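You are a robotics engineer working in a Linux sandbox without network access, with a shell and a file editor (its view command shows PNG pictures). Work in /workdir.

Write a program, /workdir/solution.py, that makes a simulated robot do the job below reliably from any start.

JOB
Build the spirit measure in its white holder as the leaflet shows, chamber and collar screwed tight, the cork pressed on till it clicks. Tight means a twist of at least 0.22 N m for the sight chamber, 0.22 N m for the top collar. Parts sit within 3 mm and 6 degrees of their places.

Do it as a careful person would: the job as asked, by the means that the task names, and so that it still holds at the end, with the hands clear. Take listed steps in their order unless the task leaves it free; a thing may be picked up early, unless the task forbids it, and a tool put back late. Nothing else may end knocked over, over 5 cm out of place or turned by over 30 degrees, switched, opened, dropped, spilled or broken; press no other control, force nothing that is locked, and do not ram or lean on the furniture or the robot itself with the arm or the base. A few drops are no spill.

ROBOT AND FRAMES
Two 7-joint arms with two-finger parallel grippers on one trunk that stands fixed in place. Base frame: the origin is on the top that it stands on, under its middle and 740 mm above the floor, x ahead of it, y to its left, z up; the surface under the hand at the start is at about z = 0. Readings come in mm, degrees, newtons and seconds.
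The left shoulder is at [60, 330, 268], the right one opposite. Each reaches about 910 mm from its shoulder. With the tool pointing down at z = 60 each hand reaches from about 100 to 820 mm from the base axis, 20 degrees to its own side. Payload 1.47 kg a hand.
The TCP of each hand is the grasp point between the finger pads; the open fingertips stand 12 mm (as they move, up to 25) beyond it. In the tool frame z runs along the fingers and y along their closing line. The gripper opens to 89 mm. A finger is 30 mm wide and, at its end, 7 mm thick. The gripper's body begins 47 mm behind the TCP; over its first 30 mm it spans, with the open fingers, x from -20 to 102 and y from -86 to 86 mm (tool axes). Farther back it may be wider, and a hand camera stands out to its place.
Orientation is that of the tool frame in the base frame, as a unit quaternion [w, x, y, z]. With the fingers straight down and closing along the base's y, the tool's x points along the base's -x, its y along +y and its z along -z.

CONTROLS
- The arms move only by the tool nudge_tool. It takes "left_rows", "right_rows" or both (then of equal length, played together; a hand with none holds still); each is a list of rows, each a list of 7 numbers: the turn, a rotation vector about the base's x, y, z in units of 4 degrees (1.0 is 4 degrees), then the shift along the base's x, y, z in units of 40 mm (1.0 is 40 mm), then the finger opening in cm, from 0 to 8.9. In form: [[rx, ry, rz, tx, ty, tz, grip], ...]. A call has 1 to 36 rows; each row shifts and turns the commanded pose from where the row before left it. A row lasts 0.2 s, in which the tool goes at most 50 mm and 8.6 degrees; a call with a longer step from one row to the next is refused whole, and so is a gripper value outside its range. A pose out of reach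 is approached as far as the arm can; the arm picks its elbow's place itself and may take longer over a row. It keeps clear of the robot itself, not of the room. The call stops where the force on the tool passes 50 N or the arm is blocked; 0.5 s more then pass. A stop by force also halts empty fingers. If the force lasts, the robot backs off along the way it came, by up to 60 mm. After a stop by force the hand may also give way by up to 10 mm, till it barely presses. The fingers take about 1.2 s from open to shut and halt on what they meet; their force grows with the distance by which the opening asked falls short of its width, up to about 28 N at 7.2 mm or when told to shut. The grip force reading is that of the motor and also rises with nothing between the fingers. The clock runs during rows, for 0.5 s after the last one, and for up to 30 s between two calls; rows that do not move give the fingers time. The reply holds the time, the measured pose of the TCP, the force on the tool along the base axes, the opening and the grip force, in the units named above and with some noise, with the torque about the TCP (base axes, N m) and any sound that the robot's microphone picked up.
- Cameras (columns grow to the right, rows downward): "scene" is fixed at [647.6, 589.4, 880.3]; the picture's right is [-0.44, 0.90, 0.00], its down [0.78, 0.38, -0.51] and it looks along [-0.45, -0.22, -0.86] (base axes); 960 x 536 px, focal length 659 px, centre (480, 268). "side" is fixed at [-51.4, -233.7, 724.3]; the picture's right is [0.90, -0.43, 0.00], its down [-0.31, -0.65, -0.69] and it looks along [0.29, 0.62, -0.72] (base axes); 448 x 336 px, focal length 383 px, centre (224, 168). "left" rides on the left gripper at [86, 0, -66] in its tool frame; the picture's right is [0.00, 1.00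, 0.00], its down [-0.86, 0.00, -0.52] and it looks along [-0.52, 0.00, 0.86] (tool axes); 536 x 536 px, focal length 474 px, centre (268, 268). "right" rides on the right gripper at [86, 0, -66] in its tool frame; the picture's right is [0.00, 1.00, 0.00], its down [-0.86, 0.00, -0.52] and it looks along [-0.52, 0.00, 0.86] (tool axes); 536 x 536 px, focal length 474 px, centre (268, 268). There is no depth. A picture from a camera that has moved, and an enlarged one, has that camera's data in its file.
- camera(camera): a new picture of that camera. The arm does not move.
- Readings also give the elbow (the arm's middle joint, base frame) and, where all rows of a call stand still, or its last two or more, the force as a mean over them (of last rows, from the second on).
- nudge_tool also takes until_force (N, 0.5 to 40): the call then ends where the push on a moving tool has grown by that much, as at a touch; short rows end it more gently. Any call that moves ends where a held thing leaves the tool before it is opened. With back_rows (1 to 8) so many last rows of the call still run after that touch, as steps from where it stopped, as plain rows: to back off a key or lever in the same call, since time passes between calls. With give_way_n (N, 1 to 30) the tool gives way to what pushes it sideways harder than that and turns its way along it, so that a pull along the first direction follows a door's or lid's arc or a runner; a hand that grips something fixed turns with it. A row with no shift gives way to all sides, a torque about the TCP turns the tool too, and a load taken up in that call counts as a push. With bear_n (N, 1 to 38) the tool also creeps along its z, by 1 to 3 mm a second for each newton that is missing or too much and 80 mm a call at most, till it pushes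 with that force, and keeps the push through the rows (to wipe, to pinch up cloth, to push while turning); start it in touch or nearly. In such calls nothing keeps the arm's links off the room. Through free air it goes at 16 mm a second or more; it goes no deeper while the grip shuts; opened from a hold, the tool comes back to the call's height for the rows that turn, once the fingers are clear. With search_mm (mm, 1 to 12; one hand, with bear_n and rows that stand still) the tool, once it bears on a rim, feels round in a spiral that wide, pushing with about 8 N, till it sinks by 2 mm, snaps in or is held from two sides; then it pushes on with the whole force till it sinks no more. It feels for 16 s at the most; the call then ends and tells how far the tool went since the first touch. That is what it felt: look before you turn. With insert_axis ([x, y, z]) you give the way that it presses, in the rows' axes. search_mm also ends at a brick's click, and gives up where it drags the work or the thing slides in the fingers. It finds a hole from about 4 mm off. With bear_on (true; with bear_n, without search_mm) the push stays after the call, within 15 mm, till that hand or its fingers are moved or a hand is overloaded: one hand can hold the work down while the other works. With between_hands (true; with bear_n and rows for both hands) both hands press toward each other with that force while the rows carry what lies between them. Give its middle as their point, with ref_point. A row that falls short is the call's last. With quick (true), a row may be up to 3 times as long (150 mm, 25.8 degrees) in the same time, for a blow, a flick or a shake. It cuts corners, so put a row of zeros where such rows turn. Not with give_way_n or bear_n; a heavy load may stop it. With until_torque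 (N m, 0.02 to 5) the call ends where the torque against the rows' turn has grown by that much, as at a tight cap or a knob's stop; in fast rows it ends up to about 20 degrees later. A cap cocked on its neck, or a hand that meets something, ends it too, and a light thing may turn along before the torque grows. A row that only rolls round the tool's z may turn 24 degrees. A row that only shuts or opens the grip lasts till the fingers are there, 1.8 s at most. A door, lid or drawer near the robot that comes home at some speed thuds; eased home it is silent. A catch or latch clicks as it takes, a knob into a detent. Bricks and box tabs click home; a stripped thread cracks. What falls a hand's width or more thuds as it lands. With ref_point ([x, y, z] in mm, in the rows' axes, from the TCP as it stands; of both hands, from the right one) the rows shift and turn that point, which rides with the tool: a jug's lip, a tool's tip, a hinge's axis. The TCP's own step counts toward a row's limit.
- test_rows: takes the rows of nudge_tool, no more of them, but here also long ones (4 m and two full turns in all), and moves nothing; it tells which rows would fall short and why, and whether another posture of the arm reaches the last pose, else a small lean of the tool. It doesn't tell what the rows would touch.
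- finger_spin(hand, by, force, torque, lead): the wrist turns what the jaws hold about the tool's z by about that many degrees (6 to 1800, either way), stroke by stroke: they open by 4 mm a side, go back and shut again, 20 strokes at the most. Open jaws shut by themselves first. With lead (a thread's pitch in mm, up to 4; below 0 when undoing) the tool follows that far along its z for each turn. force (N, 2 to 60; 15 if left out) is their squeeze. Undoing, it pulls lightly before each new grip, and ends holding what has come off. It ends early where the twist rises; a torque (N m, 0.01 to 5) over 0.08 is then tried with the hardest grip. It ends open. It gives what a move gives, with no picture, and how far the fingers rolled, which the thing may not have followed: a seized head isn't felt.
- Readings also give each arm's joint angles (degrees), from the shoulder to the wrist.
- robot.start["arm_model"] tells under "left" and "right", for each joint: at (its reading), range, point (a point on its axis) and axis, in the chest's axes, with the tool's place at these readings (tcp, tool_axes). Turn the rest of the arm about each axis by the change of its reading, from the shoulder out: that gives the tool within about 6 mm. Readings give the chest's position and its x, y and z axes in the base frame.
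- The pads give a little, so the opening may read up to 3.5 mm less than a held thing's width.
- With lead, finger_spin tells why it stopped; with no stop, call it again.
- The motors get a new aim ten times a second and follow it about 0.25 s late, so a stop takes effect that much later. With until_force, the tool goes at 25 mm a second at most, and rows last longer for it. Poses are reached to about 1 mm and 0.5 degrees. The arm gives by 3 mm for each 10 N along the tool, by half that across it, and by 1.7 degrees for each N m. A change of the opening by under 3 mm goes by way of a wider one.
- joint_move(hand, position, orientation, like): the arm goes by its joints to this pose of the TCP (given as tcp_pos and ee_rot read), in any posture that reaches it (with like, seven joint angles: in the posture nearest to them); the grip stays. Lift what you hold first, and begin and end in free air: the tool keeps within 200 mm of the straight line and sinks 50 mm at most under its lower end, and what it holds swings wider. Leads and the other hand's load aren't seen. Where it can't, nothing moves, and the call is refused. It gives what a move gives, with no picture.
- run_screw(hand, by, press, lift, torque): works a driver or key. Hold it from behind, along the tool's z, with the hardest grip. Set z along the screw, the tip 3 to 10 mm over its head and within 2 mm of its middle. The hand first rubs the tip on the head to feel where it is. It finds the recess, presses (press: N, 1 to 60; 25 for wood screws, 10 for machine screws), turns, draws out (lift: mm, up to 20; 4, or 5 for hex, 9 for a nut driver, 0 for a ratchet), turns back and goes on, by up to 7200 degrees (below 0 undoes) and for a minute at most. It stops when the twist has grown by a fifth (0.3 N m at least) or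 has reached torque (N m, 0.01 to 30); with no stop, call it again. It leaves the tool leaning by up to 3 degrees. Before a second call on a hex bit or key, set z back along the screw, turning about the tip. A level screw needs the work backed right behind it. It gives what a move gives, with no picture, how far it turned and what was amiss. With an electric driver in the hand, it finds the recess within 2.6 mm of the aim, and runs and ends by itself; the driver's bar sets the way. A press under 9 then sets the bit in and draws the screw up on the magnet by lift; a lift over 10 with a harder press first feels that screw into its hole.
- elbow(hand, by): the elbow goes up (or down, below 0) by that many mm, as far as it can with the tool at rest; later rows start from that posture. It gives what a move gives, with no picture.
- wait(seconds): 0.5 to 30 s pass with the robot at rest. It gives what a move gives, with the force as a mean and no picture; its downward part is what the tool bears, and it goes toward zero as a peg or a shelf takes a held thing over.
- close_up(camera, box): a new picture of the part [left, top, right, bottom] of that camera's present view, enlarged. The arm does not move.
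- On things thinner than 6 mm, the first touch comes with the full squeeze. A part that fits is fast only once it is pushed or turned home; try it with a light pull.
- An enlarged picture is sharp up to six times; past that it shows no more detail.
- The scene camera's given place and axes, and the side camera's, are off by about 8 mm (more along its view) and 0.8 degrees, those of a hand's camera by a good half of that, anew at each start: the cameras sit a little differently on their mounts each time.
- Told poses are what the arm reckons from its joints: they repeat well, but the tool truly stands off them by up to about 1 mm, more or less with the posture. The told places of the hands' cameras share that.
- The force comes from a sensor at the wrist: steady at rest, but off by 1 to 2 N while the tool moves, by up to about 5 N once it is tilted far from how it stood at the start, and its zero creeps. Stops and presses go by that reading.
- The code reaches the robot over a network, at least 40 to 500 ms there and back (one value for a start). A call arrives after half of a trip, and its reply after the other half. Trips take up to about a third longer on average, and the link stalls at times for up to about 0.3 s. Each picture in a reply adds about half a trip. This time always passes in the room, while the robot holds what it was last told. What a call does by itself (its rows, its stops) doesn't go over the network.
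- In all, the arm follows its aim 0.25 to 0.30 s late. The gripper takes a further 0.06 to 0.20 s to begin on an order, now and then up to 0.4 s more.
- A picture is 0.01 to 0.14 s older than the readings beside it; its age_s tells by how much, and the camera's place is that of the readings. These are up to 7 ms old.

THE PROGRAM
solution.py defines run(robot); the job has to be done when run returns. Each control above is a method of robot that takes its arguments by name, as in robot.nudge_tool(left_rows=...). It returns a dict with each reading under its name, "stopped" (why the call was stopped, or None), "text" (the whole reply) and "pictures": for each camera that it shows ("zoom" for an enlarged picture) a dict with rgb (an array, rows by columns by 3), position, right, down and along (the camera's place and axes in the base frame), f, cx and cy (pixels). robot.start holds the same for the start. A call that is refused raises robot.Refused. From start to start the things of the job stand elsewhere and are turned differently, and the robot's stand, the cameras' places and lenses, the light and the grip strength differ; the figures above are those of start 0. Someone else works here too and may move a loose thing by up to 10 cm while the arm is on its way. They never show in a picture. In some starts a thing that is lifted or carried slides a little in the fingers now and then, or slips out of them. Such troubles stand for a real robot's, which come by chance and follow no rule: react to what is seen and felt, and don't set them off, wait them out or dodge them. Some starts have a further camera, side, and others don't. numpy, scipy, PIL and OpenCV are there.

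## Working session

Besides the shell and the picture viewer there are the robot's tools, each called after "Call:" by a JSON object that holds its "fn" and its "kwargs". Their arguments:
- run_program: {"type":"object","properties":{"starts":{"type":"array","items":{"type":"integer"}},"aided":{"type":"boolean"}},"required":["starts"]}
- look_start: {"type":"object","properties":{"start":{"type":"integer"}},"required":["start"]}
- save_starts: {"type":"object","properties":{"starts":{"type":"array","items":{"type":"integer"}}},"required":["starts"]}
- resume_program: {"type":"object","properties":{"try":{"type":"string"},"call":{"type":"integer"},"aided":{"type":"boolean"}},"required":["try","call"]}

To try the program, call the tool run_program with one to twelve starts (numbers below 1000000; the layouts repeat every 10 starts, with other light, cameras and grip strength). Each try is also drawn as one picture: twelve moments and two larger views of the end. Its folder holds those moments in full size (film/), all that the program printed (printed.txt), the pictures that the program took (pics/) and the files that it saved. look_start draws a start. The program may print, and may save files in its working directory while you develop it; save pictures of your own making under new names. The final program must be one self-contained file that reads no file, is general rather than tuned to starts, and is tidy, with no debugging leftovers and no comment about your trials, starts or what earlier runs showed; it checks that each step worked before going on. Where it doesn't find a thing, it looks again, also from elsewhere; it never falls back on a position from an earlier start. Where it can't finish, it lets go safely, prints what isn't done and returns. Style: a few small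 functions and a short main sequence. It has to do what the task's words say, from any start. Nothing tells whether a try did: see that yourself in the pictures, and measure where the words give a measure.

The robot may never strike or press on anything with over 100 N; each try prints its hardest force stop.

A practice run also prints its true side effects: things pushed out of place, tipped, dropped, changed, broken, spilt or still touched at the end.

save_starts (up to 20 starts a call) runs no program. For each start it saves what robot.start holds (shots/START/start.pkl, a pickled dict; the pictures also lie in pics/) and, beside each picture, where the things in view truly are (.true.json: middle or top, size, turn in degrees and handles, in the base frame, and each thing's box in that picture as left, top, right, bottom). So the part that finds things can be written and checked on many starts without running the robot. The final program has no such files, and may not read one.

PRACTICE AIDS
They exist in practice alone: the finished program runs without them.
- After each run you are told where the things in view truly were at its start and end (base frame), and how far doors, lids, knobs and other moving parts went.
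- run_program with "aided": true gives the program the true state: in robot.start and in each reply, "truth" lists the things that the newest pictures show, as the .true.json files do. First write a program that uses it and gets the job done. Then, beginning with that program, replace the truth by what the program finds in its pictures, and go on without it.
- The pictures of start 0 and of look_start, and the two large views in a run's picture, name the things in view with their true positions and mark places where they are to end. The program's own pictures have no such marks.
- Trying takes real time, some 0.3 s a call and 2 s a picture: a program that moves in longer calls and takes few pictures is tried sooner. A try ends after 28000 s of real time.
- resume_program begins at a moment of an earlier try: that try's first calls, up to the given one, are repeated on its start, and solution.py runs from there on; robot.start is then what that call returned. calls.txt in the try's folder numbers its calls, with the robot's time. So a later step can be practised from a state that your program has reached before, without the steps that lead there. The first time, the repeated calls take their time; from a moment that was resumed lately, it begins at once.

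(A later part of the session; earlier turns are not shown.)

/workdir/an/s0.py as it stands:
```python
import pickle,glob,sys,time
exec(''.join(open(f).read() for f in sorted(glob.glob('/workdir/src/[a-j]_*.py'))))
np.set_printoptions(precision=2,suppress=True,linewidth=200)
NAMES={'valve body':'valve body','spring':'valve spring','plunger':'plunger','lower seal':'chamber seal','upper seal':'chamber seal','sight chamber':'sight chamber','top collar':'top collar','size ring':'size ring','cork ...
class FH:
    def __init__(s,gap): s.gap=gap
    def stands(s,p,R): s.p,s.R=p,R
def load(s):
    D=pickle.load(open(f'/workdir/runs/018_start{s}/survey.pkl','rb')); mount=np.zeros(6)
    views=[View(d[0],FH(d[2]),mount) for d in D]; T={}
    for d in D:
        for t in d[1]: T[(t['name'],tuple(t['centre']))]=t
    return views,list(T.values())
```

```bash
cd /workdir; cat src/i_grip.py src/j_build.py
```

```text
# ---------------------------------------------------------------- taking and putting

PITCHES = 0, 10, 20, 30, 44, 75, 90, 103, 116, 130, -10, -20, -30, -44, -58, -75, -90, -103, -116, -130


def grasp(part, R):
    """The pose for gripping a part with the tool axes R, as far down on it as its hold and its support allow."""
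    hold, axis = part.hold, part.R[:, 2]
    z = tip(hold.width)
    corners = np.array([[11, 0, z - 4], [-11, 0, z - 4]]) @ R.T
    p = part.p - R @ [9 * hold.edge * np.clip(-3 * R[2, 0], -1, 1), hold.aside, z - 10]
    start = hold.low if lean(part.R) < 45 else max(0, (hold.low + hold.high) / 2 - 20)
    p = p + axis * (hold.width / 2 if hold.ends else start + 5.5 - ((p + corners - part.p) @ axis).min())
    return p + UP * max(0, max(part.floor + min(start, 0) + 5.5, 4.3) - (p + corners)[:, 2].min()), R


def grips(part):
    """Tool axes that can take a part, with the angles at which they meet its axis."""
    if part.hold.ends:
        return [(tool(heading(part.R[:, 2]) + yaw, pitch), 90) for yaw, pitch in product((90, 270), range(-60, 61, 15))]
    yaws = heading(part.R[:, 2]) * (lean(part.R) > 1) + np.arange(0, 360, 15)
    pitches = [pitch for pitch in PITCHES if abs(pitch) >= 20 or not part.hold.aside]
    ways = [(upright(part).T @ tool(yaw, pitch), pitch) for yaw, pitch in product(yaws, pitches)]
    return [(R, pitch) for R, pitch in ways if abs(R[2, 1]) < .2 and lean(R) > 118]


def check_grip(eye, part, view=None):
    """Measures how the part sits in the fingers."""
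    hand, view = eye.hand, view or eye.close(part.middle, part.shape.size + 16)
    if part.fixing == 'rubber' and not part.hold.aside:
        axis = part.R[:, 2]
        across = unit(np.cross(hand.R[:, 1], axis))
        part.R, part.squash[1] = np.c_[across, np.cross(axis, across), axis], hand.gap / 38.9
    elif hand.gap < hand.grip + 1:
        raise Trouble(f'the {part.name} is not in the fingers')
    pose, tried = (part.p, part.R), []
    for spread in ([1.2, .4, 1.5, .5, 3, 0], [4, .5, 6, 1, 14, 0]):
        part.p, part.R = pose
        fit([part], [view], spread, axes=hand.R)
        tried.append((fit([part], [view], freedom(part, .3, .3, .5), axes=part.R), part.p, part.R))
        if tried[0][0] > SURE:
            break
    match, part.p, part.R = max(tried, key=lambda entry: entry[0])
    if match < LIKELY:
        part.p, part.R = pose
        raise Trouble(f'the {part.name} is not seen in the fingers')


def over(part, p, R):
    """The pose on the way into a grasp from which the camera takes a last look."""
    return p + retreat(R) / retreat(R)[2] * (part.top + 28 - p[2]), R


def holds_for(part):
    """The holds that suit a part as it is now, followed by makeshift ones that only serve to fetch it."""
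    holds, height = [hold for hold in part.holds if hold.low > -2 or part.floor > STUB - 2], part.shape.height
    if height > 20 and lean(part.R) < 45:
        holds.append(replace(holds[0], low=max(0, holds[0].low - 15), edge=-1))
    elif height > 20 and lean(part.R) < 135:
        holds += [replace(holds[0], width=height, edge=edge, ends=True) for edge in (1, -1)]
    return holds


def approach(eye, part):
    """Chooses a hold and goes over the part; gives the tool's axes and their angle to the part's, if there is a way."""
    hand = eye.hand
    for hold in holds_for(part):
        part.hold = hold
        hand.jaws(hold.opening)
        ways = grips(part)
        poses = [grasp(part, R) for R, _ in ways]
        costs = eye.blocked(part, [over(part, *pose) for pose in poses])
        costs += [abs(pitch) / 10 + 9 * (abs(pitch) > 30) + 9 * (abs(pitch) > 60) for _, pitch in ways]
        if not part.base.base:
            Q = part.base.R @ part.R.T
            costs += [hand.arm.effort(part.base.p + Q @ (p - part.p) + 20 * UP, Q @ R) for p, R in poses]
        with suppress(NoWay):
            return ways[hand.go(poses, costs, 85, part)]


def pick(eye, part, R):
    """Takes a last look at a part from over it, and grips and lifts it with the tool axes R."""
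    hand = eye.hand
    hand.glide(*over(part, *grasp(part, R)), 5, until_force=5)
    view = eye.close(part.middle, part.shape.size + 18)
    if fit([part], [view], [1.5, 1.5, .4, 0, 0, 2], hand.room.known(part)) < LIKELY:
        raise Trouble(f'the {part.name} is no longer where it was')
    p, _ = grasp(part, R)
    hand.glide(over(part, p, R)[0] - 4 * retreat(R), R)
    if not hand.glide(p, R, 3, until_force=4) and norm(hand.p - p) > 3:
        raise Trouble(f'something is in the way of the fingers at the {part.name}')
    hand.jaws(part.hold.width - part.hold.squeeze)
    off = (part.world(UP * part.shape.height / 2) - hand.p) @ R[:, 1]
    part.p, hand.held = part.p + R[:, 1] * (part.hold.aside - off), part
    hand.glide(hand.aim[0] + UP * (14 if part.floor < 30 else 60), pace=4)
    rise(hand, 70 if part.floor < 45 else 20)
    check_grip(eye, part)


def take(eye, part, built):
    """Takes up a part or, if it is hemmed in, its nearest loose neighbour; tells whether it can be built in as held."""
    def distance(thing):
        return norm(thing.middle - part.middle)
    for thing in sorted(eye.hand.room.known(*built), key=distance):
        way = thing.base and distance(thing) < 130 and approach(eye, thing)
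        if way:
            ready = thing is part and lean(part.R) < 45 and abs(way[1]) <= 30 and part.hold.edge > 0
            pick(eye, thing, way[0])
            return ready
    raise Trouble(f'the {part.name} cannot be reached')


def onto(hand, foot, yaw=0):
    """The tool pose that has the held part upright with its foot there, turned by yaw."""
    Q = turn(2, yaw) @ upright(hand.held)
    return foot + Q @ (hand.p - hand.held.p), Q @ hand.R


def lower(hand, z, force=4):
    """Lowers the held part till it is down at the height z or meets something."""
    for slack, pace in ((14, 4), (0, 1)):
        drop = hand.held.floor - z - slack
        if drop > 1 and not hand.glide(hand.aim[0] - UP * drop, pace=pace, until_force=force):
            break


def rise(hand, by=75):
    hand.glide(hand.aim[0] + retreat(hand.R) * by, pace=15)


def release(hand):
    """Opens the fingers and draws them off the part."""
    part, hand.held = hand.held, None
    part.squash[1] = 1
    hand.jaws(part.hold.opening)
    rise(hand)


def free_spot(hand):
    """A bare place on the table: with room around it, easy to reach, and away from the edge where the robot stands."""
    taken = np.any([~hand.room.bare] + [footprint(thing, 4) for thing in hand.room.known(hand.held)], 0)
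    reach = norm(CELLS - hand.arm.shoulder * [1, 1, 0], axis=2)
    faults = [80 - distance_to(taken), np.abs(reach - 310) - 60, 220 - norm(CELLS, axis=2), .3 * (140 - CELLS[..., 0])]
    cost = np.maximum(faults, 0).sum(0) + norm(CELLS - hand.held.p, axis=2) / 40
    return CELLS[np.unravel_index(cost.argmin(), cost.shape)]


def resting(hand, spot, Q):
    """The tool pose that has the held part, turned by Q, resting with its middle over the spot."""
    part = hand.held
    lowest = ((part.world(part.shape.rims) - hand.p) @ Q[2]).min()
    return spot - np.r_[Q[:2] @ (part.middle - hand.p), lowest], Q @ hand.R


def set_down(eye):
    """Puts the held part on a free spot: upright if the grip allows, else lying so that the next grip will."""
    hand, part, spot = eye.hand, eye.hand.held, free_spot(eye.hand)
    yaws, Q, costs = np.arange(0, 360, 15), upright(part), 0
    standing = lean(Q @ hand.R) > 116
    if not standing:
        laid = turn(1, 90) @ turn(2, np.array([90, 270]) - heading(Q @ hand.R[:, 1])) @ Q
        Q = turn(2, -heading(part.R[:, 2])) if part.hold.ends else max(laid, key=lambda Q: lean(Q @ hand.R))
        later = [(spot + turn(2, yaw) @ [16, 0, 28], tool(yaw, -46)) for yaw in yaws]
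        costs = 12 * short(hand.clearance(later, part), 14) + [hand.arm.effort(*pose) for pose in later]
    hand.go([resting(hand, spot, turn(2, yaw) @ Q) for yaw in yaws], costs, 50, part)
    with suppress(Trouble):
        check_grip(eye, part)
    hand.glide(*resting(hand, spot + UP * 24, upright(part) if standing else np.eye(3)), pace=8, until_force=3)
    lower(hand, -10, 3)
    release(hand)
    part.p = part.p - UP * part.floor


# ---------------------------------------------------------------- building

def seat_pose(part):
    """Where a part belongs, given where its base stands."""
    base = part.base
    R = base.R if base.base is None else upright(base) @ base.R
    return base.world(UP * (part.seat - base.seat)), R


def mouth_of(part):
    """Where a part first meets its base."""
    return part.base.world(UP * part.base.shape.height)


def sits(part, beside=2.5, above=1.8, tilt=5):
    """Whether a part is so near its seat."""
    off = part.p - seat_pose(part)[0]
    return norm(off[:2]) < beside and -1.8 < off[2] < above and lean(part.R) < tilt


def perches(part):
    """The poses in which a part may sit on the measure: home, just set on, or a ring hanging askew."""
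    p, R = seat_pose(part)
    askew = [(mouth_of(part) + Q @ [1, 0, -6.5], Q @ turn(1, 30)) for Q in turn(2, np.arange(0, 360, 60))]
    return [(p, R), (p + 9 * UP, R)] + (askew if part.shape.height < 12 else [])


def seen_on_measure(eye, part, views):
    """Finds how a part sits on the measure; if it is not there, its place is unknown."""
    others = eye.hand.room.known(part)
    match = best_fit(part, perches(part), views, others, freedom(part, 2, 4, 8))
    pale = part.fixing == 'rubber' and max(view.redness(part, others) for view in views) < .45
    if match < SURE or pale or not sits(part, 15, 45, 60):
        part.p = None
    return part.p is not None


def measure(eye, part):
    """Checks how a part has come to sit on the measure; from further sides if one picture leaves doubt."""
    part.p, part.R = seat_pose(part)[0] + UP * 9 * (part.loose and part.fixing == 'thread'), upright(part) @ part.R
    view, pose = eye.close(part.middle, part.shape.size + 30), (part.p, part.R)
    match = best_fit(part, [pose], [view], eye.hand.room.known(part), freedom(part, .8, 1.5, 2))
    if match < SURE or not sits(part, 2.5, 11, 2):
        part.p, part.R = pose
        if not seen_on_measure(eye, part, look_round(eye, part, (200, 200))):
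            raise Trouble(f'the {part.name} is not seen on the measure')


def sight_base(eye, part, view, built):
    """Fits what the part goes onto, along with what is fast on that."""
    base, loose = part.base, [thing for thing in built if thing.name in ('spring', 'plunger')]
    group = [base] if base in loose or not built else [thing for thing in built if thing not in loose]
    poses = [(thing.p, thing.R) for thing in group]
    if fit(group, [view], [.8, .8, .3, .3, .3, .5], eye.hand.room.known(*group)) < LIKELY - .07:
        raise Trouble(f'the {base.name} is not as it was left')
    for thing, (p, _) in zip(group, poses):
        thing.p = np.r_[thing.p[:2], thing.seat]


def line_up(eye, part, built, height):
    """Brings the held part just over this height above its base, by a picture that shows both."""
    hand = eye.hand
    for look in (True, False):
        yaw = 0 if built else heading(part.base.R[:, 0]) - heading(part.R[:, 0])
        hand.glide(*onto(hand, np.r_[mouth_of(part)[:2], height + (8 if look else 4)], yaw), pace=4, until_force=4)
        if look:
            view = eye.close((part.middle + mouth_of(part)) / 2, part.shape.size + 28 + part.p[2] - mouth_of(part)[2])
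            check_grip(eye, part, view)
            sight_base(eye, part, view, built)


def ease_down(eye, part):
    """Lowers a seal over its spigot. Where its rim catches it tips, and is then shifted towards its high side."""
    hand, mouth = eye.hand, mouth_of(part)
    for z in (mouth[2] - 3, mouth[2] - 5.5, part.seat + 6):
        hand.glide(*onto(hand, np.r_[mouth[:2], z]), pace=1)
        try:
            check_grip(eye, part)
        except Trouble:
            return
        if lean(part.R) > 3:
            mouth = mouth - unit(part.R[:, 2] * [1, 1, 0]) * min(lean(part.R) / 10, .8)


def insert(eye, part, built):
    """Lowers a rigid part till it rests in or on its base."""
    for _ in range(3):
        line_up(eye, part, built, mouth_of(part)[2])
        lower(eye.hand, part.seat - 2, 9 if part.fixing == 'click' else 4)
        if part.p[2] < (mouth_of(part)[2] - 1.5 if part.fixing == 'thread' else part.seat + 5):
            return
    raise Trouble(f'the {part.name} does not go onto the {part.base.name}')


def put_on(eye, part, built):
    """Carries the held part to the measure, sets it on and lets it go."""
    hand, top = eye.hand, max(thing.top for thing in [part.base, *built])
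    yaws = range(0, 360, 15) if built else [heading(part.base.R[:, 0]) - heading(part.R[:, 0])]
    room = hand.clearance([onto(hand, seat_pose(part)[0], yaw) for yaw in yaws], part, part.base, *built)
    costs = np.where(room > 0, 8 * short(room, 14), np.inf)
    hand.go([onto(hand, np.r_[part.base.p[:2], top + 8], yaw) for yaw in yaws], costs, 22, part)
    check_grip(eye, part)
    hand.heard = ''
    if part.hold.aside:
        line_up(eye, part, built, top - 3)
    elif part.fixing == 'rubber':
        line_up(eye, part, built, mouth_of(part)[2])
        ease_down(eye, part)
    else:
        insert(eye, part, built)
    release(hand)


def screw(eye, part):
    """Turns a part that has been set on till it is tight; one that went tight short of its seat is first undone."""
    hand = eye.hand
    hand.jaws(part.hold.opening)
    part.R = upright(part) @ part.R
    poses = [grasp(part, tool(yaw)) for yaw in range(0, 360, 30)]
    if not hand.glide(*poses[hand.go(poses, rise=60, target=part)], pace=4, until_force=5):
        raise Trouble(f'something is in the way of the fingers at the {part.name}')
    if not part.loose:
        hand.call('finger_spin', hand=hand.side, by=-1080, force=25, torque=2 * TIGHT, lead=-3)
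    for _ in range(4):
        stop = hand.call('finger_spin', hand=hand.side, by=1260, force=15, torque=TIGHT, lead=3)['stopped'] or ''
        hand.aim, hand.grip, part.loose = (hand.p, hand.R), hand.gap, 'rose to the torque' not in stop
        if stop:
            break
    rise(hand)


def press(eye, part):
    """Pushes a part home with the fingertips, one of them on its highest side."""
    hand = eye.hand
    hand.jaws(2 * part.shape.outline[:, 0].min() + (.4 if part.fixing == 'rubber' else -6))
    home = seat_pose(part)[0] + UP * (part.shape.height + tip(hand.gap))
    yaws = heading(part.R[:, 2]) + np.arange(90, 450, 180 if lean(part.R) > 4 else 30)
    hand.go([(home + UP * 34, tool(yaw)) for yaw in yaws], rise=30, target=part)
    hand.glide(home + UP * (part.top - part.seat - part.shape.height + 4), pace=4, until_force=4)
    hand.glide(home - UP * 5, pace=1, until_force=14)
    rise(hand)


def add(eye, part, built):
    """Brings one part home from wherever it is, step by step as the pictures show it."""
    for _ in range(9):
        if sits(part) and not part.loose:
            return
        if part.fixing == 'thread' and sits(part, 3, 11, 6):
            screw(eye, part)
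        elif part.fixing in ('rubber', 'click') and sits(part, 3, 11, 12):
            press(eye, part)
        elif take(eye, part, built):
            put_on(eye, part, built)
        else:
            set_down(eye)
            continue
        if part.fixing == 'click' and 'snap' in eye.hand.heard:
            part.loose = False
        measure(eye, part)
    raise Trouble(f'the {part.name} does not go home')


def review(eye, part, built):
    """After a setback, sees whether the part has got onto the measure and the loose ones on top are still there."""
    pose, (part.p, part.R) = (part.p, part.R), seat_pose(part)
    views = look_round(eye, part, (260, 260), 150)
    if not seen_on_measure(eye, part, views) and pose[0] is not None and pose[0][2] < 40:
        part.p, part.R = pose
    for thing in built[::-1]:
        covered = any(cap.base is thing or cap.fixing == 'thread' and cap.seat >= thing.seat - 6 for cap in built)
        if not covered and not (seen_on_measure(eye, thing, views) and sits(thing, 4, 5, 12)):
            built.remove(thing)


def locate(eye, holder, parts, built):
    """Looks the table over, and finds the holder and the parts that are not built in."""
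    room, due = eye.hand.room, next(part for part in parts if part not in built)
    eye.hand.jaws(89)
    survey = Survey(overviews(eye), eye.hand.arm.shoulder)
    eye.misses += 1
    room.chart(survey.bare | survey.mat)
    if holder.p is None:
        find_holder(eye, holder, survey)
    else:
        review(eye, due, built)
    survey.learn(holder, *built)
    plainest_first = sorted(parts, key=lambda part: -abs(part.tint[1]) - part.shape.size / 1000)
    for part in (part for part in plainest_first if part not in built):
        if part.p is None or part.floor < 40:
            find_part(eye, part, survey, part is not due)
        if part.p is not None:
            survey.learn(part)
    room.bare, eye.misses = survey.bare, eye.misses * any(part.p is None for part in parts)
    room.chart(survey.bare | survey.mat)


def build(eye, holder, parts, built):
    """Finds what is still to be built in, looking twice if something is missing, and adds it part by part."""
    locate(eye, holder, parts, built)
    if eye.misses:
        locate(eye, holder, parts, built)
    for part in (part for part in parts if part not in built):
        if part.p is None:
            raise Trouble(f'the {part.name} was not found')
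        add(eye, part, built)
        built.append(part)


def let_go(eye):
    """Puts down whatever the hand still holds, on a free spot or else right there, and lifts the hand clear."""
    hand, part = eye.hand, eye.hand.held
    with suppress(*SETBACKS):
        rise(hand, 40)
        if part:
            if hand.gap < hand.grip + 1.5:
                check_grip(eye, part)
            set_down(eye)
    if hand.held:
        with suppress(*SETBACKS):
            if hand.gap > hand.grip + 1.5:
                lower(hand, -10, 3)
                release(hand)
        hand.held, part.p, part.squash[1] = None, None, 1


def park(hand):
    """Takes the idle arm out of the other's way."""
    with suppress(Trouble):
        hand.go([(np.array([330., -520, 400]), tool(yaw)) for yaw in (90, 120, 150, 180)])


def run(robot):
    holder, built = make_holder(), []
    parts = make_parts(holder)
    room = Room([holder, *parts])
    park(Hand(robot, 'right', room))
    eye = Eye(Hand(robot, 'left', room))
    for attempt in range(ATTEMPTS):
        eye.hand.whim = attempt
        try:
            build(eye, holder, parts, built)
        except SETBACKS as why:
            print('Setback:', why)
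        let_go(eye)
        if len(built) == len(parts):
            return
        if eye.misses > 7:
            break
    print('Not done:', ', '.join(part.name for part in parts if part not in built))
```

```bash
cd /workdir; ls runs | tail -8; cat src/x_dev.py | head -100; cat tools/sum.sh; cat ex/inject.py
```

```text
048_start146
048_start147
049_start153
049_start155
049_start156
049_start157
049_start158
049_start159


# ---- development only
import pickle, time, sys, traceback
np.set_printoptions(precision=1,suppress=True,linewidth=250)
_f=open('log.txt','w'); _T0=time.time(); DEV=dict(all={},n=0,calls=0,truth=[],t=0,fits=[],depth=0,eye=None)
def log(*a): print(*a,file=_f,flush=True)
NAMES={'valve body':'valve body','spring':'valve spring','plunger':'plunger','lower seal':'chamber seal','upper seal':'chamber seal','sight chamber':'sight chamber','top collar':'top collar','size ring':'size ring','cork':'bottle cork'}
class Spy:
    def __init__(s,r): s._r=r; s.start=r.start; s.Refused=r.Refused
    def __getattr__(s,k):
        def f(**a):
            DEV['calls']+=1
            try: r=getattr(s._r,k)(**a)
            except s._r.Refused as e: log('    REFUSED',k,np.round(a.get('like',0)),e); raise
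            if r.get('truth') and r.get('pictures'):
                DEV['truth']=r['truth']
                for x in r['truth']: DEV['all'][x['name'],tuple(np.round(np.array(x['centre'])/15)) if 'seal' in x['name'] and 'centre' in x else 0]=x
            if k=='test_rows' and 'short' in r['text']: log('    test_rows',r['text'][:200])
            if 'left_tcp_pos' in r and k!='test_rows':
                DEV['t']=r['t']; h=a.get('hand') or ('right' if 'right_rows' in a else 'left'); R=Rot.from_quat(np.roll(r[h+'_ee_rot'],-1)).as_matrix()
                log(f"    #{DEV['calls']} {r['t']:.0f}s {k[:5]} {a.get('until_force','')} p={np.array(r[h+'_tcp_pos'])} lean={180-lean(R):.0f} yaw={heading(-R[:,0]):.0f} gap={r[h+'_finger_gap']} g={r[h+'_gripper_force']} F={np.array(r[h+'_contact_force'])}",('q=%s'%np.round(r[h+'_joint angles']).astype(int)+(' OFF %s'%np.round(a['like']) if np.abs(np.subtract(a['like'],r[h+'_joint angles'])).max()>20 else '') if k=='joint_move' else ''),(r['stopped'] or '')[:90],r.get('heard') or '',r.get('fingers rolled') or '')
            return r
        return f
def draw(view,things,others,tag):
    im=(255*(view.rgb/255.)**.75).astype(np.uint8).copy()
    try: P,N=view.outline(things,others,1.2)
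    except Exception: P=np.zeros((0,3))
    for q in view.project(P): cv2.circle(im,tuple(np.round(q*16).astype(int)),12,(0,255,0),-1,cv2.LINE_AA,4)
    im=im[::-1,::-1,::-1].copy(); cv2.putText(im,tag,(3,28),0,.5,(0,255,255),1)
    DEV['n']+=1; cv2.imwrite(f"v{DEV['n']:03d}.jpg",im,[1,80])
def tell(tag,m,things,views,others,p0):
    t=things[0]; tr=[x for x in DEV['truth'] if x['name']==NAMES.get(t.name)]; s=''
    if tr:
        c=t.world((t.shape.rims.max(0)+t.shape.rims.min(0))/2); x=min(tr,key=lambda x:norm(c-x['centre'])); s=f"ERR={c-x['centre']} tilt={x['tilt']}"
    log(f"  FIT {tag} {t.name} v{DEV['n']+1} m={m:.2f} p={t.p} d={t.p-p0} lean={lean(t.R):.1f} yaw={heading(t.R[:,0]):.0f}",s)
    for v in views[:4]: draw(v,things,others,f'{tag} {t.name} {m:.2f}')
_fit=fit
def fit(things,views,spread,others=(),*a,**k):
    p0=things[0].p.copy(); m=_fit(things,views,spread,others,*a,**k); who=sys._getframe(1).f_code.co_name
    if who=='best_fit': DEV['fits'].append(round(m,2))
    elif who!='check_grip' or spread[0]<1: tell(who,m,things,views,others,p0)
    return m
_best=best_fit
def best_fit(thing,poses,views,others,*a,**k):
    DEV['fits']=[]; m=_best(thing,poses,views,others,*a,**k); tell(sys._getframe(1).f_code.co_name+str(DEV['fits']).replace(' ',''),m,[thing],views,others,poses[0][0])
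    if thing.name=='holder': log('  MOUNT',np.round(views[0].mount*100)); pickle.dump([dict(rgb=v.rgb,f=v.f,centre=v.centre,axes=v.axes,at=v.at,mount=v.mount,fing=[(f.shape.boxes,f.R,f.p) for f in v.fingers]) for v in views]+[(thing.p,thing.R),DEV['truth']],open('cal.pkl','wb'))
    return m
_red=View.redness
def redness(s,t,o): r=_red(s,t,o); log(f'  RED {r:.2f}'); return r
View.redness=redness
_search=Survey.search
def search(s,thing):
    r=_search(s,thing); log('  SEARCH',thing.name,[(round(float(p[1]),2),*p[0][:2].astype(int).tolist(),int(lean(p[2][0][1]))) for p in r[:4]]); return r
Survey.search=search
def traced(name):
    f=globals()[name]
    def g(*a,**k):
        part=next((x.name for x in a if isinstance(x,Thing)),'')
        log(f"{name.upper()} {part} call {DEV['calls']} t={DEV['t']:.0f} real={time.time()-_T0:.0f}")
        if name=='locate': DEV['all']={}
        if name in('add','locate'):
            e=a[0]; pickle.dump(dict(things=[(t.p,t.R) for t in e.hand.room.things],inland=np.float16(e.hand.room.inland),bare=e.hand.room.bare,grip=e.hand.grip,aim=e.hand.aim,mount=e.mount,built=[t.name for t in (a[2] if name=='add' else a[3])],loose=[t.loose for t in e.hand.room.things],whim=e.hand.whim,start={k:v for k,v in e.hand.robot.start.items() if k in('arm_model','pictures','chest position')}),open(f"state_{DEV['calls']}.pkl",'wb'))
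        try: r=f(*a,**k)
        except Trouble as e: log(f'  TROUBLE in {name}: {e}'); raise
        except Exception: log(traceback.format_exc()); raise
        if name=='locate': room=a[0].hand.room; cv2.imwrite(f"chart_{DEV['calls']}.png",np.clip(128-room.inland*4,0,255).astype(np.uint8)[::-1,::-1])
        return r
    globals()[name]=g
for _n in 'locate add take pick set_down put_on press screw let_go review'.split(): traced(_n)
_ov=overviews
def overviews(eye):
    T={}; views=_ov(eye)
    pickle.dump(dict(views=[vdict(v) for v,_ in views],truth=list(DEV['all'].values()),holder=(eye.hand.room.things[0].p,eye.hand.room.things[0].R)),open(f"survey_{DEV['calls']}.pkl",'wb')); return views
def vdict(v): return dict(rgb=v.rgb,f=v.f,centre=v.centre,axes=v.axes,at=v.at,mount=v.mount.copy(),fing=[(f.shape.boxes,f.R,f.p) for f in v.fingers])
_cg=check_grip
def check_grip(eye,part,view=None):
    p,R=part.p,part.R; _cg(eye,part,view); a=np.degrees(np.arccos(min(1,R[:,2]@part.R[:,2]))); d=(part.middle-p-R@part.shape.middle)@eye.hand.R
    if norm(d)>2 or a>4: log('  SLID',part.name,d,round(a,1))
_vw=Eye.view
def _view(s,pic):
    p=s.hand.p; v=_vw(s,pic); d=(s.hand.p-p)@s.hand.R
    if norm(d)>.8: log('  JUMP',d)
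    return v
Eye.view=_view
_lw=lower
def lower(hand,z,force=4):
    part=hand.held; a=part.p-mouth_of(part); _lw(hand,z,force)
    if norm(a[:2])<9: log('  LOWER',part.name,a[:2],(part.p-mouth_of(part))[:2],round(part.p[2]-part.seat,1))
_run=run
def run(robot):
    try: _run(Spy(robot))
    except Exception: log(traceback.format_exc()); raise
    import resource; log(f"END t={DEV['t']:.0f} real={time.time()-_T0:.0f} calls={DEV['calls']} mem={resource.getrusage(0).ru_maxrss//1000}"); print(f"t={DEV['t']:.0f} real={time.time()-_T0:.0f} calls={DEV['calls']}")
#!/bin/bash
# sum.sh run_dir: key events
for d in "$@"; do echo "== $d"; 
grep -aE "SLID|TROUBLE|REFUSED|^PRESS|^LET_GO|^LOCATE|^SET_DOWN|^END|Traceback|Error|MOUNT| OFF " $d/log.txt | cut -c1-170
grep -aE "FIT" $d/log.txt | awk '{for(i=1;i<=NF;i++) if($i ~ /^m=/){m=substr($i,3); if(m+0<0.47) print}}' | cut -c1-170
grep -aE "^    #" $d/log.txt | grep -aE "thud|crack|blocked|left the tool|passed|50 N" | cut -c1-200
cat $d/printed.txt | cut -c1-200
done
_put=put_on; INJ={}
def put_on(eye,part,built):
    hand=eye.hand
    if not INJ:
        rng=INJ['rng']=np.random.default_rng(int(abs(hand.robot.start['pictures']['scene']['position'][0])*1000))
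        names=[t.name for t in hand.room.things[1:]]; INJ['left']=set(rng.choice(names,4,replace=False)); log('INJECT plan',INJ['left'])
    for x in DEV['all'].values():
        if x['name']=='drying board': INJ['board']=x
    if part.name in INJ['left']:
        INJ['left'].discard(part.name); rng=INJ['rng']; top=max(t.top for t in [part.base,*built])
        if 'board' in INJ and rng.random()<P_BOARD:
            foot=np.r_[np.array(INJ['board']['centre'][:2])+rng.uniform(-55,55,2),rng.uniform(60,100)]; mode='board'
        else:
            s=rng.uniform(.1,.85); foot=part.p*(1-s)+np.r_[part.base.p[:2],top+30]*s; mode=f'path {s:.2f}'
        try: hand.go([onto(hand,foot,y) for y in range(0,360,15)],0,1,part)
        except NoWay: log('INJECT no way'); return _put(eye,part,built)
        g=hand.grip; Q=spin(hand.R[:,1]*rng.uniform(-25,25)); hand.glide(hand.aim[0],Q@hand.aim[1])
        log('INJECT',part.name,mode,part.p); hand.jaws(part.hold.opening+8); hand.jaws(g)
        raise Trouble(f'INJECTED drop of {part.name} {mode}')
    return _put(eye,part,built)
P_BOARD=.1
```

```bash
cd /workdir; grep -n -v '^ *$' runs/049_start159/printed.txt | cut -c1-200 | head -150
```

```text
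1:Setback: INJECTED drop of valve body path 0.29
2:Setback: INJECTED drop of plunger path 0.29
3:Setback: the plunger cannot be reached
4:Setback: the plunger cannot be reached
5:Setback: the plunger cannot be reached
6:Setback: the plunger cannot be reached
7:Setback: the plunger cannot be reached
8:Setback: the plunger cannot be reached
9:Setback: the plunger cannot be reached
10:Setback: the spring cannot be reached
11:Setback: the plunger cannot be reached
12:Setback: the plunger cannot be reached
13:Setback: the plunger cannot be reached
14:Setback: the plunger cannot be reached
15:Not done: plunger, lower seal, sight chamber, upper seal, top collar, size ring, cork
16:t=1601 real=1949 calls=855
```

```bash
cd /workdir; grep -a -n -E "REVIEW|seen_on|spring" runs/049_start159/log.txt | cut -c1-260 | head -70
```

```text
71:  SEARCH spring [(0.37, 340, 266, 0), (0.21, 176, 504, 0), (0.21, 228, -242, 90), (0.2, 306, 470, 90)]
74:  FIT inspect[0.65,0.56,0.5,0.65,0.65,0.65,0.22,0.23,0.23,0.21,0.23,0.24,0.22,0.23,0.2,0.22,0.21,0.22,0.22,0.23,0.23,0.23,0.22,0.22,0.2,0.18,0.14,0.19,0.21,0.2,0.64,0.64,0.49,0.49,0.5,0.64] spring v21 m=0.64 p=[340.4 266.2   0.1] d=[0.4 0.2 0.1] lean=0.2 ya
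121:REVIEW valve body call 137 t=252 real=335
126:  FIT seen_on_measure[0.2,0.15,0.14,0.15,0.2,0.16,0.17,0.18,0.2,0.16,0.16,0.19] valve body v25 m=0.20 p=[304.8 399.9  15.4] d=[-0.3 -0.3  9.4] lean=2.3 yaw=1 ERR=[  98.7 -114.1   11.2] tilt=12
143:  SEARCH spring [(0.39, 240, 508, 0), (0.38, 340, 266, 0), (0.38, 210, 534, 0), (0.35, 244, 500, 0)]
173:ADD spring call 178 t=343 real=465
174:TAKE spring call 178 t=343 real=465
177:PICK spring call 181 t=350 real=472
179:  FIT pick spring v37 m=0.58 p=[339.8 266.3   0.5] d=[-0.5  0.1  0.5] lean=0.0 yaw=-59 ERR=[-0.2  0.3  0.5] tilt=0
185:  FIT check_grip spring v38 m=0.58 p=[340.2 266.5  84.9] d=[-0.  0.  0.] lean=0.7 yaw=-57 ERR=[ 0.1  0.4 -0.1] tilt=0
186:PUT_ON spring call 189 t=361 real=483
188:  FIT check_grip spring v39 m=0.64 p=[305.4 400.2  96.3] d=[0. 0. 0.] lean=0.8 yaw=-27 ERR=[-0.6  0.4  0.3] tilt=1
190:  FIT check_grip spring v40 m=0.65 p=[305.6 400.4  74. ] d=[-0. -0. -0.] lean=0.2 yaw=-29 ERR=[-0.5  0.4  0. ] tilt=0
195:  LOWER spring [-0.2  0.1] [0.6 0.4] 0.3
198:  FIT measure[0.66,0.67,0.67,0.61,0.58,0.65,0.66,0.65,0.58,0.59,0.58,0.63] spring v42 m=0.66 p=[306.2 400.4  52.5] d=[1.  0.5 0.5] lean=0.4 yaw=-28 ERR=[0.1 0.3 0.5] tilt=0
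244:REVIEW plunger call 252 t=445 real=570
248:  FIT seen_on_measure[0.18,0.17,0.18] plunger v45 m=0.18 p=[307.1 400.8  60. ] d=[1.  0.4 1.5] lean=3.5 yaw=-28 ERR=[ -45.8 -309.4   75.9] tilt=93
249:  FIT seen_on_measure[0.55,0.55,0.53,0.51,0.5,0.54,0.51,0.43,0.48,0.43,0.5,0.54,0.55,0.51,0.51,0.52,0.51,0.53] spring v47 m=0.55 p=[305.4 400.5  52.7] d=[0.2 0.7 0.7] lean=1.4 yaw=3 ERR=[-0.3  0.4  0.7] tilt=0
300:REVIEW plunger call 306 t=553 real=715
305:  FIT seen_on_measure[0.21,0.19,0.21] plunger v59 m=0.21 p=[303.4 404.9  57.8] d=[-2.1  4.4 -0.9] lean=2.6 yaw=3 ERR=[ -50.4 -305.2   73.8] tilt=93
306:  FIT seen_on_measure[0.54,0.52,0.52,0.5,0.5,0.53,0.52,0.4,0.53,0.42,0.48,0.5,0.53,0.51,0.51,0.5,0.53,0.53] spring v61 m=0.53 p=[305.3 403.9  51.7] d=[ 0.   4.1 -0.3] lean=9.7 yaw=-104 ERR=[-0.3  1.8 -0.5] tilt=0
307:  FIT seen_on_measure[0.67,0.56,0.65,0.57,0.67,0.53,0.65,0.4,0.67,0.56,0.65,0.56] valve body v63 m=0.67 p=[305.9 400.    5.3] d=[ 0.9 -0.5 -0.7] lean=0.3 yaw=0 ERR=[ 0.2 -0.  -0.7] tilt=0
319:ADD spring call 317 t=590 real=775
320:TAKE spring call 317 t=590 real=775
324:PICK spring call 321 t=600 real=782
326:  FIT pick spring v67 m=0.43 p=[304.7 404.4  51.6] d=[-0.5  0.4 -0.1] lean=9.7 yaw=-104 ERR=[-0.9  2.2 -0.5] tilt=0
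332:  FIT check_grip spring v68 m=0.39 p=[306.1 403.4 132.2] d=[ 0.2 -0.2 -0.1] lean=6.8 yaw=-117 ERR=[0.3 1.8 0.1] tilt=3
333:  FIT check_grip spring v69 m=0.48 p=[304.6 398.6 130. ] d=[ 0.1 -0.   0.1] lean=2.8 yaw=-84 ERR=[-0.7 -1.3 -2. ] tilt=3
334:  SLID spring [-3.5  0.2  1.5] 9.9
335:PUT_ON spring call 329 t=612 real=793
337:  FIT check_grip spring v70 m=0.46 p=[307.2 399.6  96. ] d=[0.1 0.  0.2] lean=0.1 yaw=-131 ERR=[-0.8 -0.4 -1. ] tilt=1
338:  FIT check_grip spring v71 m=0.51 p=[307.5 399.8  96.6] d=[0.4 0.2 0.7] lean=0.7 yaw=-104 ERR=[-0.6 -0.3 -0.4] tilt=1
340:  FIT check_grip spring v72 m=0.61 p=[306.6 400.1  74. ] d=[-0.  -0.   0.1] lean=0.7 yaw=-86 ERR=[-0.6  0.   1. ] tilt=0
345:  LOWER spring [ 0.2 -0.1] [ 0.6 -0.1] 0.5
348:  FIT measure[0.65,0.65,0.61,0.61,0.62,0.64,0.65,0.63,0.59,0.61,0.59,0.63] spring v74 m=0.65 p=[305.4 399.9  52.4] d=[ 1.2 -0.6  0.4] lean=0.8 yaw=-96 ERR=[0.2 0.  0.4] tilt=0
379:REVIEW plunger call 375 t=670 real=849
384:  FIT seen_on_measure[0.25,0.21,0.26] plunger v75 m=0.26 p=[306.3 399.9  54. ] d=[ 1.  -0.1 -4.4] lean=8.5 yaw=-95 ERR=[ -46.3 -305.7   69.8] tilt=93
385:  FIT seen_on_measure[0.6,0.59,0.53,0.57,0.58,0.62,0.4,0.51,0.54,0.51,0.45,0.5,0.62,0.58,0.58,0.58,0.56,0.6] spring v77 m=0.62 p=[304.4 401.6  50.8] d=[ 0.2  1.1 -1.2] lean=2.6 yaw=-71 ERR=[-0.7  1.  -1.2] tilt=0
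428:REVIEW plunger call 422 t=754 real=944
433:  FIT seen_on_measure[0.32,0.16,0.35] plunger v81 m=0.35 p=[303.6 404.5  40.7] d=[ -0.7   3.2 -16.1] lean=3.6 yaw=-71 ERR=[ -48.8 -304.7   56.7] tilt=93
434:  FIT seen_on_measure[0.56,0.54,0.55,0.59,0.58,0.57,0.52,0.45,0.55,0.55,0.53,0.52,0.57,0.57,0.56,0.55,0.52,0.58] spring v83 m=0.58 p=[304.9 401.5  51.6] d=[ 0.8  1.  -0.4] lean=3.0 yaw=-161 ERR=[-0.   0.8 -0.4] tilt=0
481:REVIEW plunger call 474 t=852 real=1043
485:  FIT seen_on_measure[0.31,0.14,0.31] plunger v89 m=0.31 p=[306.8 398.1  52.9] d=[ 1.9 -3.  -4.7] lean=10.2 yaw=-161 ERR=[ -46.5 -306.5   68.5] tilt=93
486:  FIT seen_on_measure[0.57,0.54,0.55,0.58,0.57,0.57,0.47,0.42,0.48,0.49,0.54,0.42,0.58,0.58,0.58,0.54,0.56,0.57] spring v91 m=0.58 p=[304.  401.4  50.9] d=[-0.2  0.9 -1.1] lean=2.4 yaw=-33 ERR=[-1.   0.8 -1.1] tilt=0
531:REVIEW plunger call 523 t=941 real=1138
535:  FIT seen_on_measure[0.25,0.14,0.26] plunger v97 m=0.26 p=[305.4 405.8  56.8] d=[ 1.4  4.6 -0.1] lean=4.4 yaw=-33 ERR=[ -47.6 -304.9   72.8] tilt=93
536:  FIT seen_on_measure[0.54,0.54,0.49,0.57,0.58,0.57,0.5,0.41,0.47,0.51,0.49,0.45,0.57,0.57,0.56,0.49,0.52,0.55] spring v99 m=0.57 p=[305.6 398.8  52. ] d=[ 1.4 -1.6  0. ] lean=3.7 yaw=-119 ERR=[ 0.2 -0.4  0. ] tilt=0
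582:REVIEW plunger call 573 t=1032 real=1229
587:  FIT seen_on_measure[0.21,0.13,0.28] plunger v105 m=0.28 p=[320.5 399.6  53.8] d=[15.1  0.4 -4.2] lean=25.0 yaw=-116 ERR=[ -43.8 -311.7   67.5] tilt=93
588:  FIT seen_on_measure[0.55,0.53,0.54,0.55,0.54,0.51,0.46,0.5,0.52,0.54,0.55,0.55,0.55,0.54,0.55,0.55,0.55,0.56] spring v107 m=0.56 p=[304.5 400.5  52.3] d=[0.4 0.  0.3] lean=1.2 yaw=-86 ERR=[-0.3  0.3  0.3] tilt=0
631:REVIEW plunger call 620 t=1114 real=1321
636:  FIT seen_on_measure[0.29,0.27,0.29] plunger v111 m=0.29 p=[302.  394.7  61.9] d=[-2.6 -5.7  3.6] lean=12.9 yaw=-85 ERR=[ -50.4 -309.    77.3] tilt=93
637:  FIT seen_on_measure[0.59,0.55,0.56,0.6,0.62,0.61,0.44,0.52,0.57,0.49,0.46,0.57,0.61,0.59,0.58,0.55,0.58,0.6] spring v113 m=0.61 p=[304.6 401.1  50.1] d=[ 0.5  0.6 -1.9] lean=1.4 yaw=-85 ERR=[-0.6  0.8 -1.9] tilt=0
638:  FIT seen_on_measure[0.65,0.57,0.63,0.57,0.65,0.57,0.62,0.45,0.65,0.57,0.62,0.58] valve body v115 m=0.65 p=[304.7 400.5   5.7] d=[-0.3  0.  -0.3] lean=0.2 yaw=1 ERR=[ 0.2 -0.3 -0.3] tilt=0
650:  SEARCH spring [(0.3, 288, 424, 90), (0.3, 282, 386, 0), (0.28, 318, 422, 90), (0.27, 336, 698, 90)]
655:  FIT inspect[0.22,0.18,0.19,0.21,0.17,0.19,0.19,0.18,0.19,0.3,0.31,0.32,0.16,0.13,0.15,0.18,0.17,0.15,0.15,0.18,0.15,0.19,0.15,0.13,0.43,0.25,0.24,0.2,0.32,0.2,0.37,0.26,0.21,0.19,0.2,0.24] spring v119 m=0.37 p=[290.3 413.9  18.6] d=[-7.  -0.8  5.1] lean=
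656:  FIT inspect[0.55,0.43,0.33,0.4,0.38,0.44,0.23,0.18,0.19,0.38,0.19,0.18,0.16,0.14,0.17,0.17,0.14,0.14,0.14,0.19,0.15,0.16,0.16,0.14,0.15,0.15,0.14,0.14,0.16,0.16,0.25,0.22,0.13,0.18,0.19,0.16,0.21,0.19,0.2,0.18,0.2,0.19,0.25,0.15,0.22,0.21,0.24,0.27,0.15,
657:ADD spring call 637 t=1171 real=1499
658:TAKE spring call 637 t=1171 real=1499
680:TAKE spring call 658 t=1229 real=1538
683:  TROUBLE in take: the spring cannot be reached
684:  TROUBLE in add: the spring cannot be reached
709:REVIEW spring call 693 t=1269 real=1571
714:  FIT seen_on_measure[0.54,0.54,0.57,0.6,0.58,0.57,0.53,0.51,0.52,0.53,0.51,0.5,0.59,0.58,0.57,0.55,0.56,0.59] spring v126 m=0.59 p=[305.5 401.3  50.7] d=[ 0.7  0.8 -0.9] lean=3.5 yaw=147 ERR=[ 0.1  0.6 -1.3] tilt=0
715:  FIT seen_on_measure[0.67,0.53,0.64,0.53,0.66,0.55,0.64,0.53,0.67,0.53,0.64,0.54] valve body v128 m=0.67 p=[305.2 400.7   5.7] d=[ 0.1  0.3 -0.3] lean=0.1 yaw=1 ERR=[ 0.5 -0.1 -0.3] tilt=0
732:ADD spring call 710 t=1321 real=1650
763:REVIEW plunger call 745 t=1373 real=1689
767:  FIT seen_on_measure[0.25,0.17,0.32] plunger v134 m=0.32 p=[293.5 407.3  55.1] d=[-11.8   6.3  -1.7] lean=20.2 yaw=147 ERR=[ -52.9 -305.7   69.5] tilt=93
768:  FIT seen_on_measure[0.58,0.57,0.57,0.54,0.55,0.56,0.49,0.51,0.5,0.53,0.53,0.45,0.57,0.57,0.54,0.55,0.56,0.55] spring v136 m=0.57 p=[306.9 400.8  52.5] d=[1.8 0.  0.9] lean=5.0 yaw=29 ERR=[0.8 0.7 0.5] tilt=0
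810:REVIEW plunger call 790 t=1456 real=1786
```

```bash
cd /workdir; cat an/mc.py; cat an/d0.py; cat tools/sub.py; ls runs/049_start156 | grep -v '^v' | head -50; grep -a -E "^ADD|TROUBLE in take" runs/049_start156/log.txt | tail -8
```

```text
exec(open('/workdir/an/d0.py').read())
rng=np.random.default_rng(int(sys.argv[1])); N=int(sys.argv[2])
def first(run): return int(re.search(r'^ADD valve body call (\d+)',open(f'runs/{run}/log.txt',errors='ignore').read(),re.M)[1])
RUNS=['036_start110','038_start121','038_start122','038_start123','035_start114','035_start115','036_start116','036_start117','038_start118','036_start119']
def robot_ok(p,R,gap):
    P=p+np.array([[0,gap/2+5,tip(gap)-4],[0,-gap/2-5,tip(gap)-4]])@R.T-BASE
    return norm(P[:,:2]*[.85,1],axis=1).min()>(85 if p[2]>35 else 76)
def ways_for(eye,part):
    hand=eye.hand; holds=holds_for(part)
    for k,h in enumerate(holds):
        part.hold=h; hand.gap=h.opening; ways=grips(part); poses=[grasp(part,R) for R,_ in ways]
        if not poses: continue
        keep=[i for i,(p,R) in enumerate(poses) if robot_ok(p+6*R[:,2],R,h.opening)]
        if len(keep)>60:
            keep=list(rng.permutation(keep))
            if hand.rank([poses[i] for i in keep[:40]],np.zeros(40),85,part): return k+1
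        if keep and hand.rank([poses[i] for i in keep],np.zeros(len(keep)),85,part): return k+1
    return False
tot={}; bad=[]
for run in RUNS:
    call=first(run)
    for it in range(N):
        eye,holder,parts,built=scene(run,call); room=eye.hand.room
        k=rng.integers(9); part=parts[k]
        if any(t.p is None for t in parts): break
        for t in parts[:k]: t.p,t.R=seat_pose(t)
        built=parts[:k]; p0=part.p*[1,1,0]; mode='drop'
        for _ in range(200):
            if mode=='move': spot=p0+turn(2,rng.uniform(0,360))[:,0]*rng.uniform(40,100); tilt,roll=0,0
            else:
                s=min(1,rng.uniform(0,1.3)); spot=p0*(1-s)+holder.p*s+np.r_[rng.normal(0,35,2),0]
                rests=[r for r in part.rests if r[0]>45]; tilt,roll=rests[rng.integers(len(rests))] if rests else (0,0)
            part.R=turn(2,rng.uniform(0,360))@turn(1,tilt)@turn(2,roll); part.p=np.zeros(3); part.p=spot-part.middle*[1,1,0]-UP*part.floor
            P=part.world(part.shape.cloud)
            if room.gap(P,part).min()>0.5 and norm((P-BASE)[:,:2],axis=1).min()>(85 if mode=='move' else 66): break
        else: continue
        room.inland=np.minimum(room.inland,distance_to(footprint(part,10))-distance_to(~footprint(part,10)))
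        w=ways_for(eye,part); res=f'ok{w}' if w else 'stuck'
        if res=='stuck':
            for o in parts[k+1:]:
                if norm(o.middle-part.middle)<130: o.p=None
            if ways_for(eye,part): res='room'
        tot.setdefault((mode,part.name),[]).append(res)
        if res=='stuck':
            d=part.middle-holder.p; print(run,mode,part.name,'rel holder',d[:2].round(),'base',norm((part.middle-BASE)[:2]).round(),'axis',part.R[:,2].round(2),'hill',room.inland[cell(part.middle+30*turn(2,np.arange(0,360,30))[...,0])].max().round(),flush=True)
for key,v in sorted(tot.items()): print(key,len(v),[v.count(f'ok{k}') for k in range(1,7)],'room',v.count('room'),'stuck',v.count('stuck'))
exec(open('/workdir/an/s0.py').read())
import os,re,json,resource
def mkview(d,mount=None):
    v=View.__new__(View); v.rgb,v.f,v.centre,v.axes,v.at=d['rgb'],d['f'],d['centre'],d['axes'],d['at']; v.mount=d['mount'].copy() if mount is None else mount
    v.fingers=[Thing('f',Shape(boxes=b),R=R,p=p) for b,R,p in d['fing']]
    v.shades=cv2.GaussianBlur(np.log(v.rgb.astype(np.float32)+25),(0,0),1.1); v.slopes=[cv2.Sobel(v.shades,-1,*o,scale=1/8) for o in((1,0),(0,1))]
    return v
def num(f): return int(re.findall(r'_(\d+)\.pkl',f)[0])
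def surveys(run):
    return sorted(glob.glob(f'/workdir/runs/{run}/survey_*.pkl'),key=num)
def state_after(run,n):
    fs=[f for f in sorted(glob.glob(f'/workdir/runs/{run}/state_*.pkl'),key=num) if num(f)>=n]
    return pickle.load(open(fs[0],'rb')) if fs else None
def things_of(st):
    holder=make_holder(); parts=make_parts(holder)
    for t,(p,R) in zip([holder,*parts],st['things']): t.p,t.R=p,R
    return holder,parts,[p for p in parts if p.name in st['built']]
def tool_axes(j): return Rot.from_matrix(np.transpose([j['right'],j['down'],j['along']])@CAMERA_AXES.T).as_matrix()
def pic(run,name,mount,gap=89):
    j=json.load(open(f'/workdir/runs/{run}/pics/{name}.json')); j['rgb']=cv2.imread(f'/workdir/runs/{run}/pics/{name}.png')[...,::-1].copy()
    h=FH(gap); R=tool_axes(j); h.stands(j['position']-R@CAMERA_AT,R)
    return View(j,h,mount)
def draw(view,things,others=(),tag=''):
    im=(255*(view.rgb/255.)**.75).astype(np.uint8).copy()
    P,N=view.outline(things,others,1.2)
    for q in view.project(P): cv2.circle(im,tuple(np.round(q*16).astype(int)),12,(0,255,0),-1,cv2.LINE_AA,4)
    im=im[::-1,::-1,::-1].copy(); cv2.putText(im,tag,(3,28),0,.5,(0,255,255),1); return im
BASE=np.array([60.,330,268])
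class FakeRobot:
    def __init__(s): s.start=pickle.load(open('/workdir/shots/0/start.pkl','rb'))
def scene(run,call):
    st=pickle.load(open(f'/workdir/runs/{run}/state_{call}.pkl','rb')); holder,parts,built=things_of(st); room=Room([holder,*parts])
    room.inland=np.float64(st['inland']); room.bare=st['bare']; hand=Hand(FakeRobot(),'left',room); eye=Eye(hand); eye.mount[:]=st['mount']
    return eye,holder,parts,built
def sub(p,a,b):
    p='/workdir/src/'+p; s=open(p).read(); assert s.count(a)==1,(p,a,s.count(a)); open(p,'w').write(s.replace(a,b))
cal.pkl
calls.txt
chart_189.png
chart_293.png
chart_349.png
chart_521.png
chart_569.png
chart_615.png
chart_662.png
chart_708.png
chart_755.png
chart_801.png
chart_82.png
chart_846.png
chart_893.png
chart_939.png
film
film.png
log.txt
pics
printed.txt
solution.py
state_105.pkl
state_145.pkl
state_189.pkl
state_2.pkl
state_211.pkl
state_233.pkl
state_251.pkl
state_293.pkl
state_306.pkl
state_349.pkl
state_402.pkl
state_431.pkl
state_459.pkl
state_478.pkl
state_521.pkl
state_524.pkl
state_569.pkl
state_572.pkl
state_615.pkl
state_618.pkl
state_662.pkl
state_665.pkl
state_708.pkl
state_711.pkl
state_755.pkl
state_758.pkl
state_801.pkl
state_804.pkl
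ADD top collar call 801 t=1534 real=1728
  TROUBLE in take: the top collar cannot be reached
ADD top collar call 846 t=1618 real=1814
  TROUBLE in take: the top collar cannot be reached
ADD top collar call 893 t=1701 real=1900
  TROUBLE in take: the top collar cannot be reached
ADD top collar call 939 t=1784 real=1974
  TROUBLE in take: the top collar cannot be reached
```

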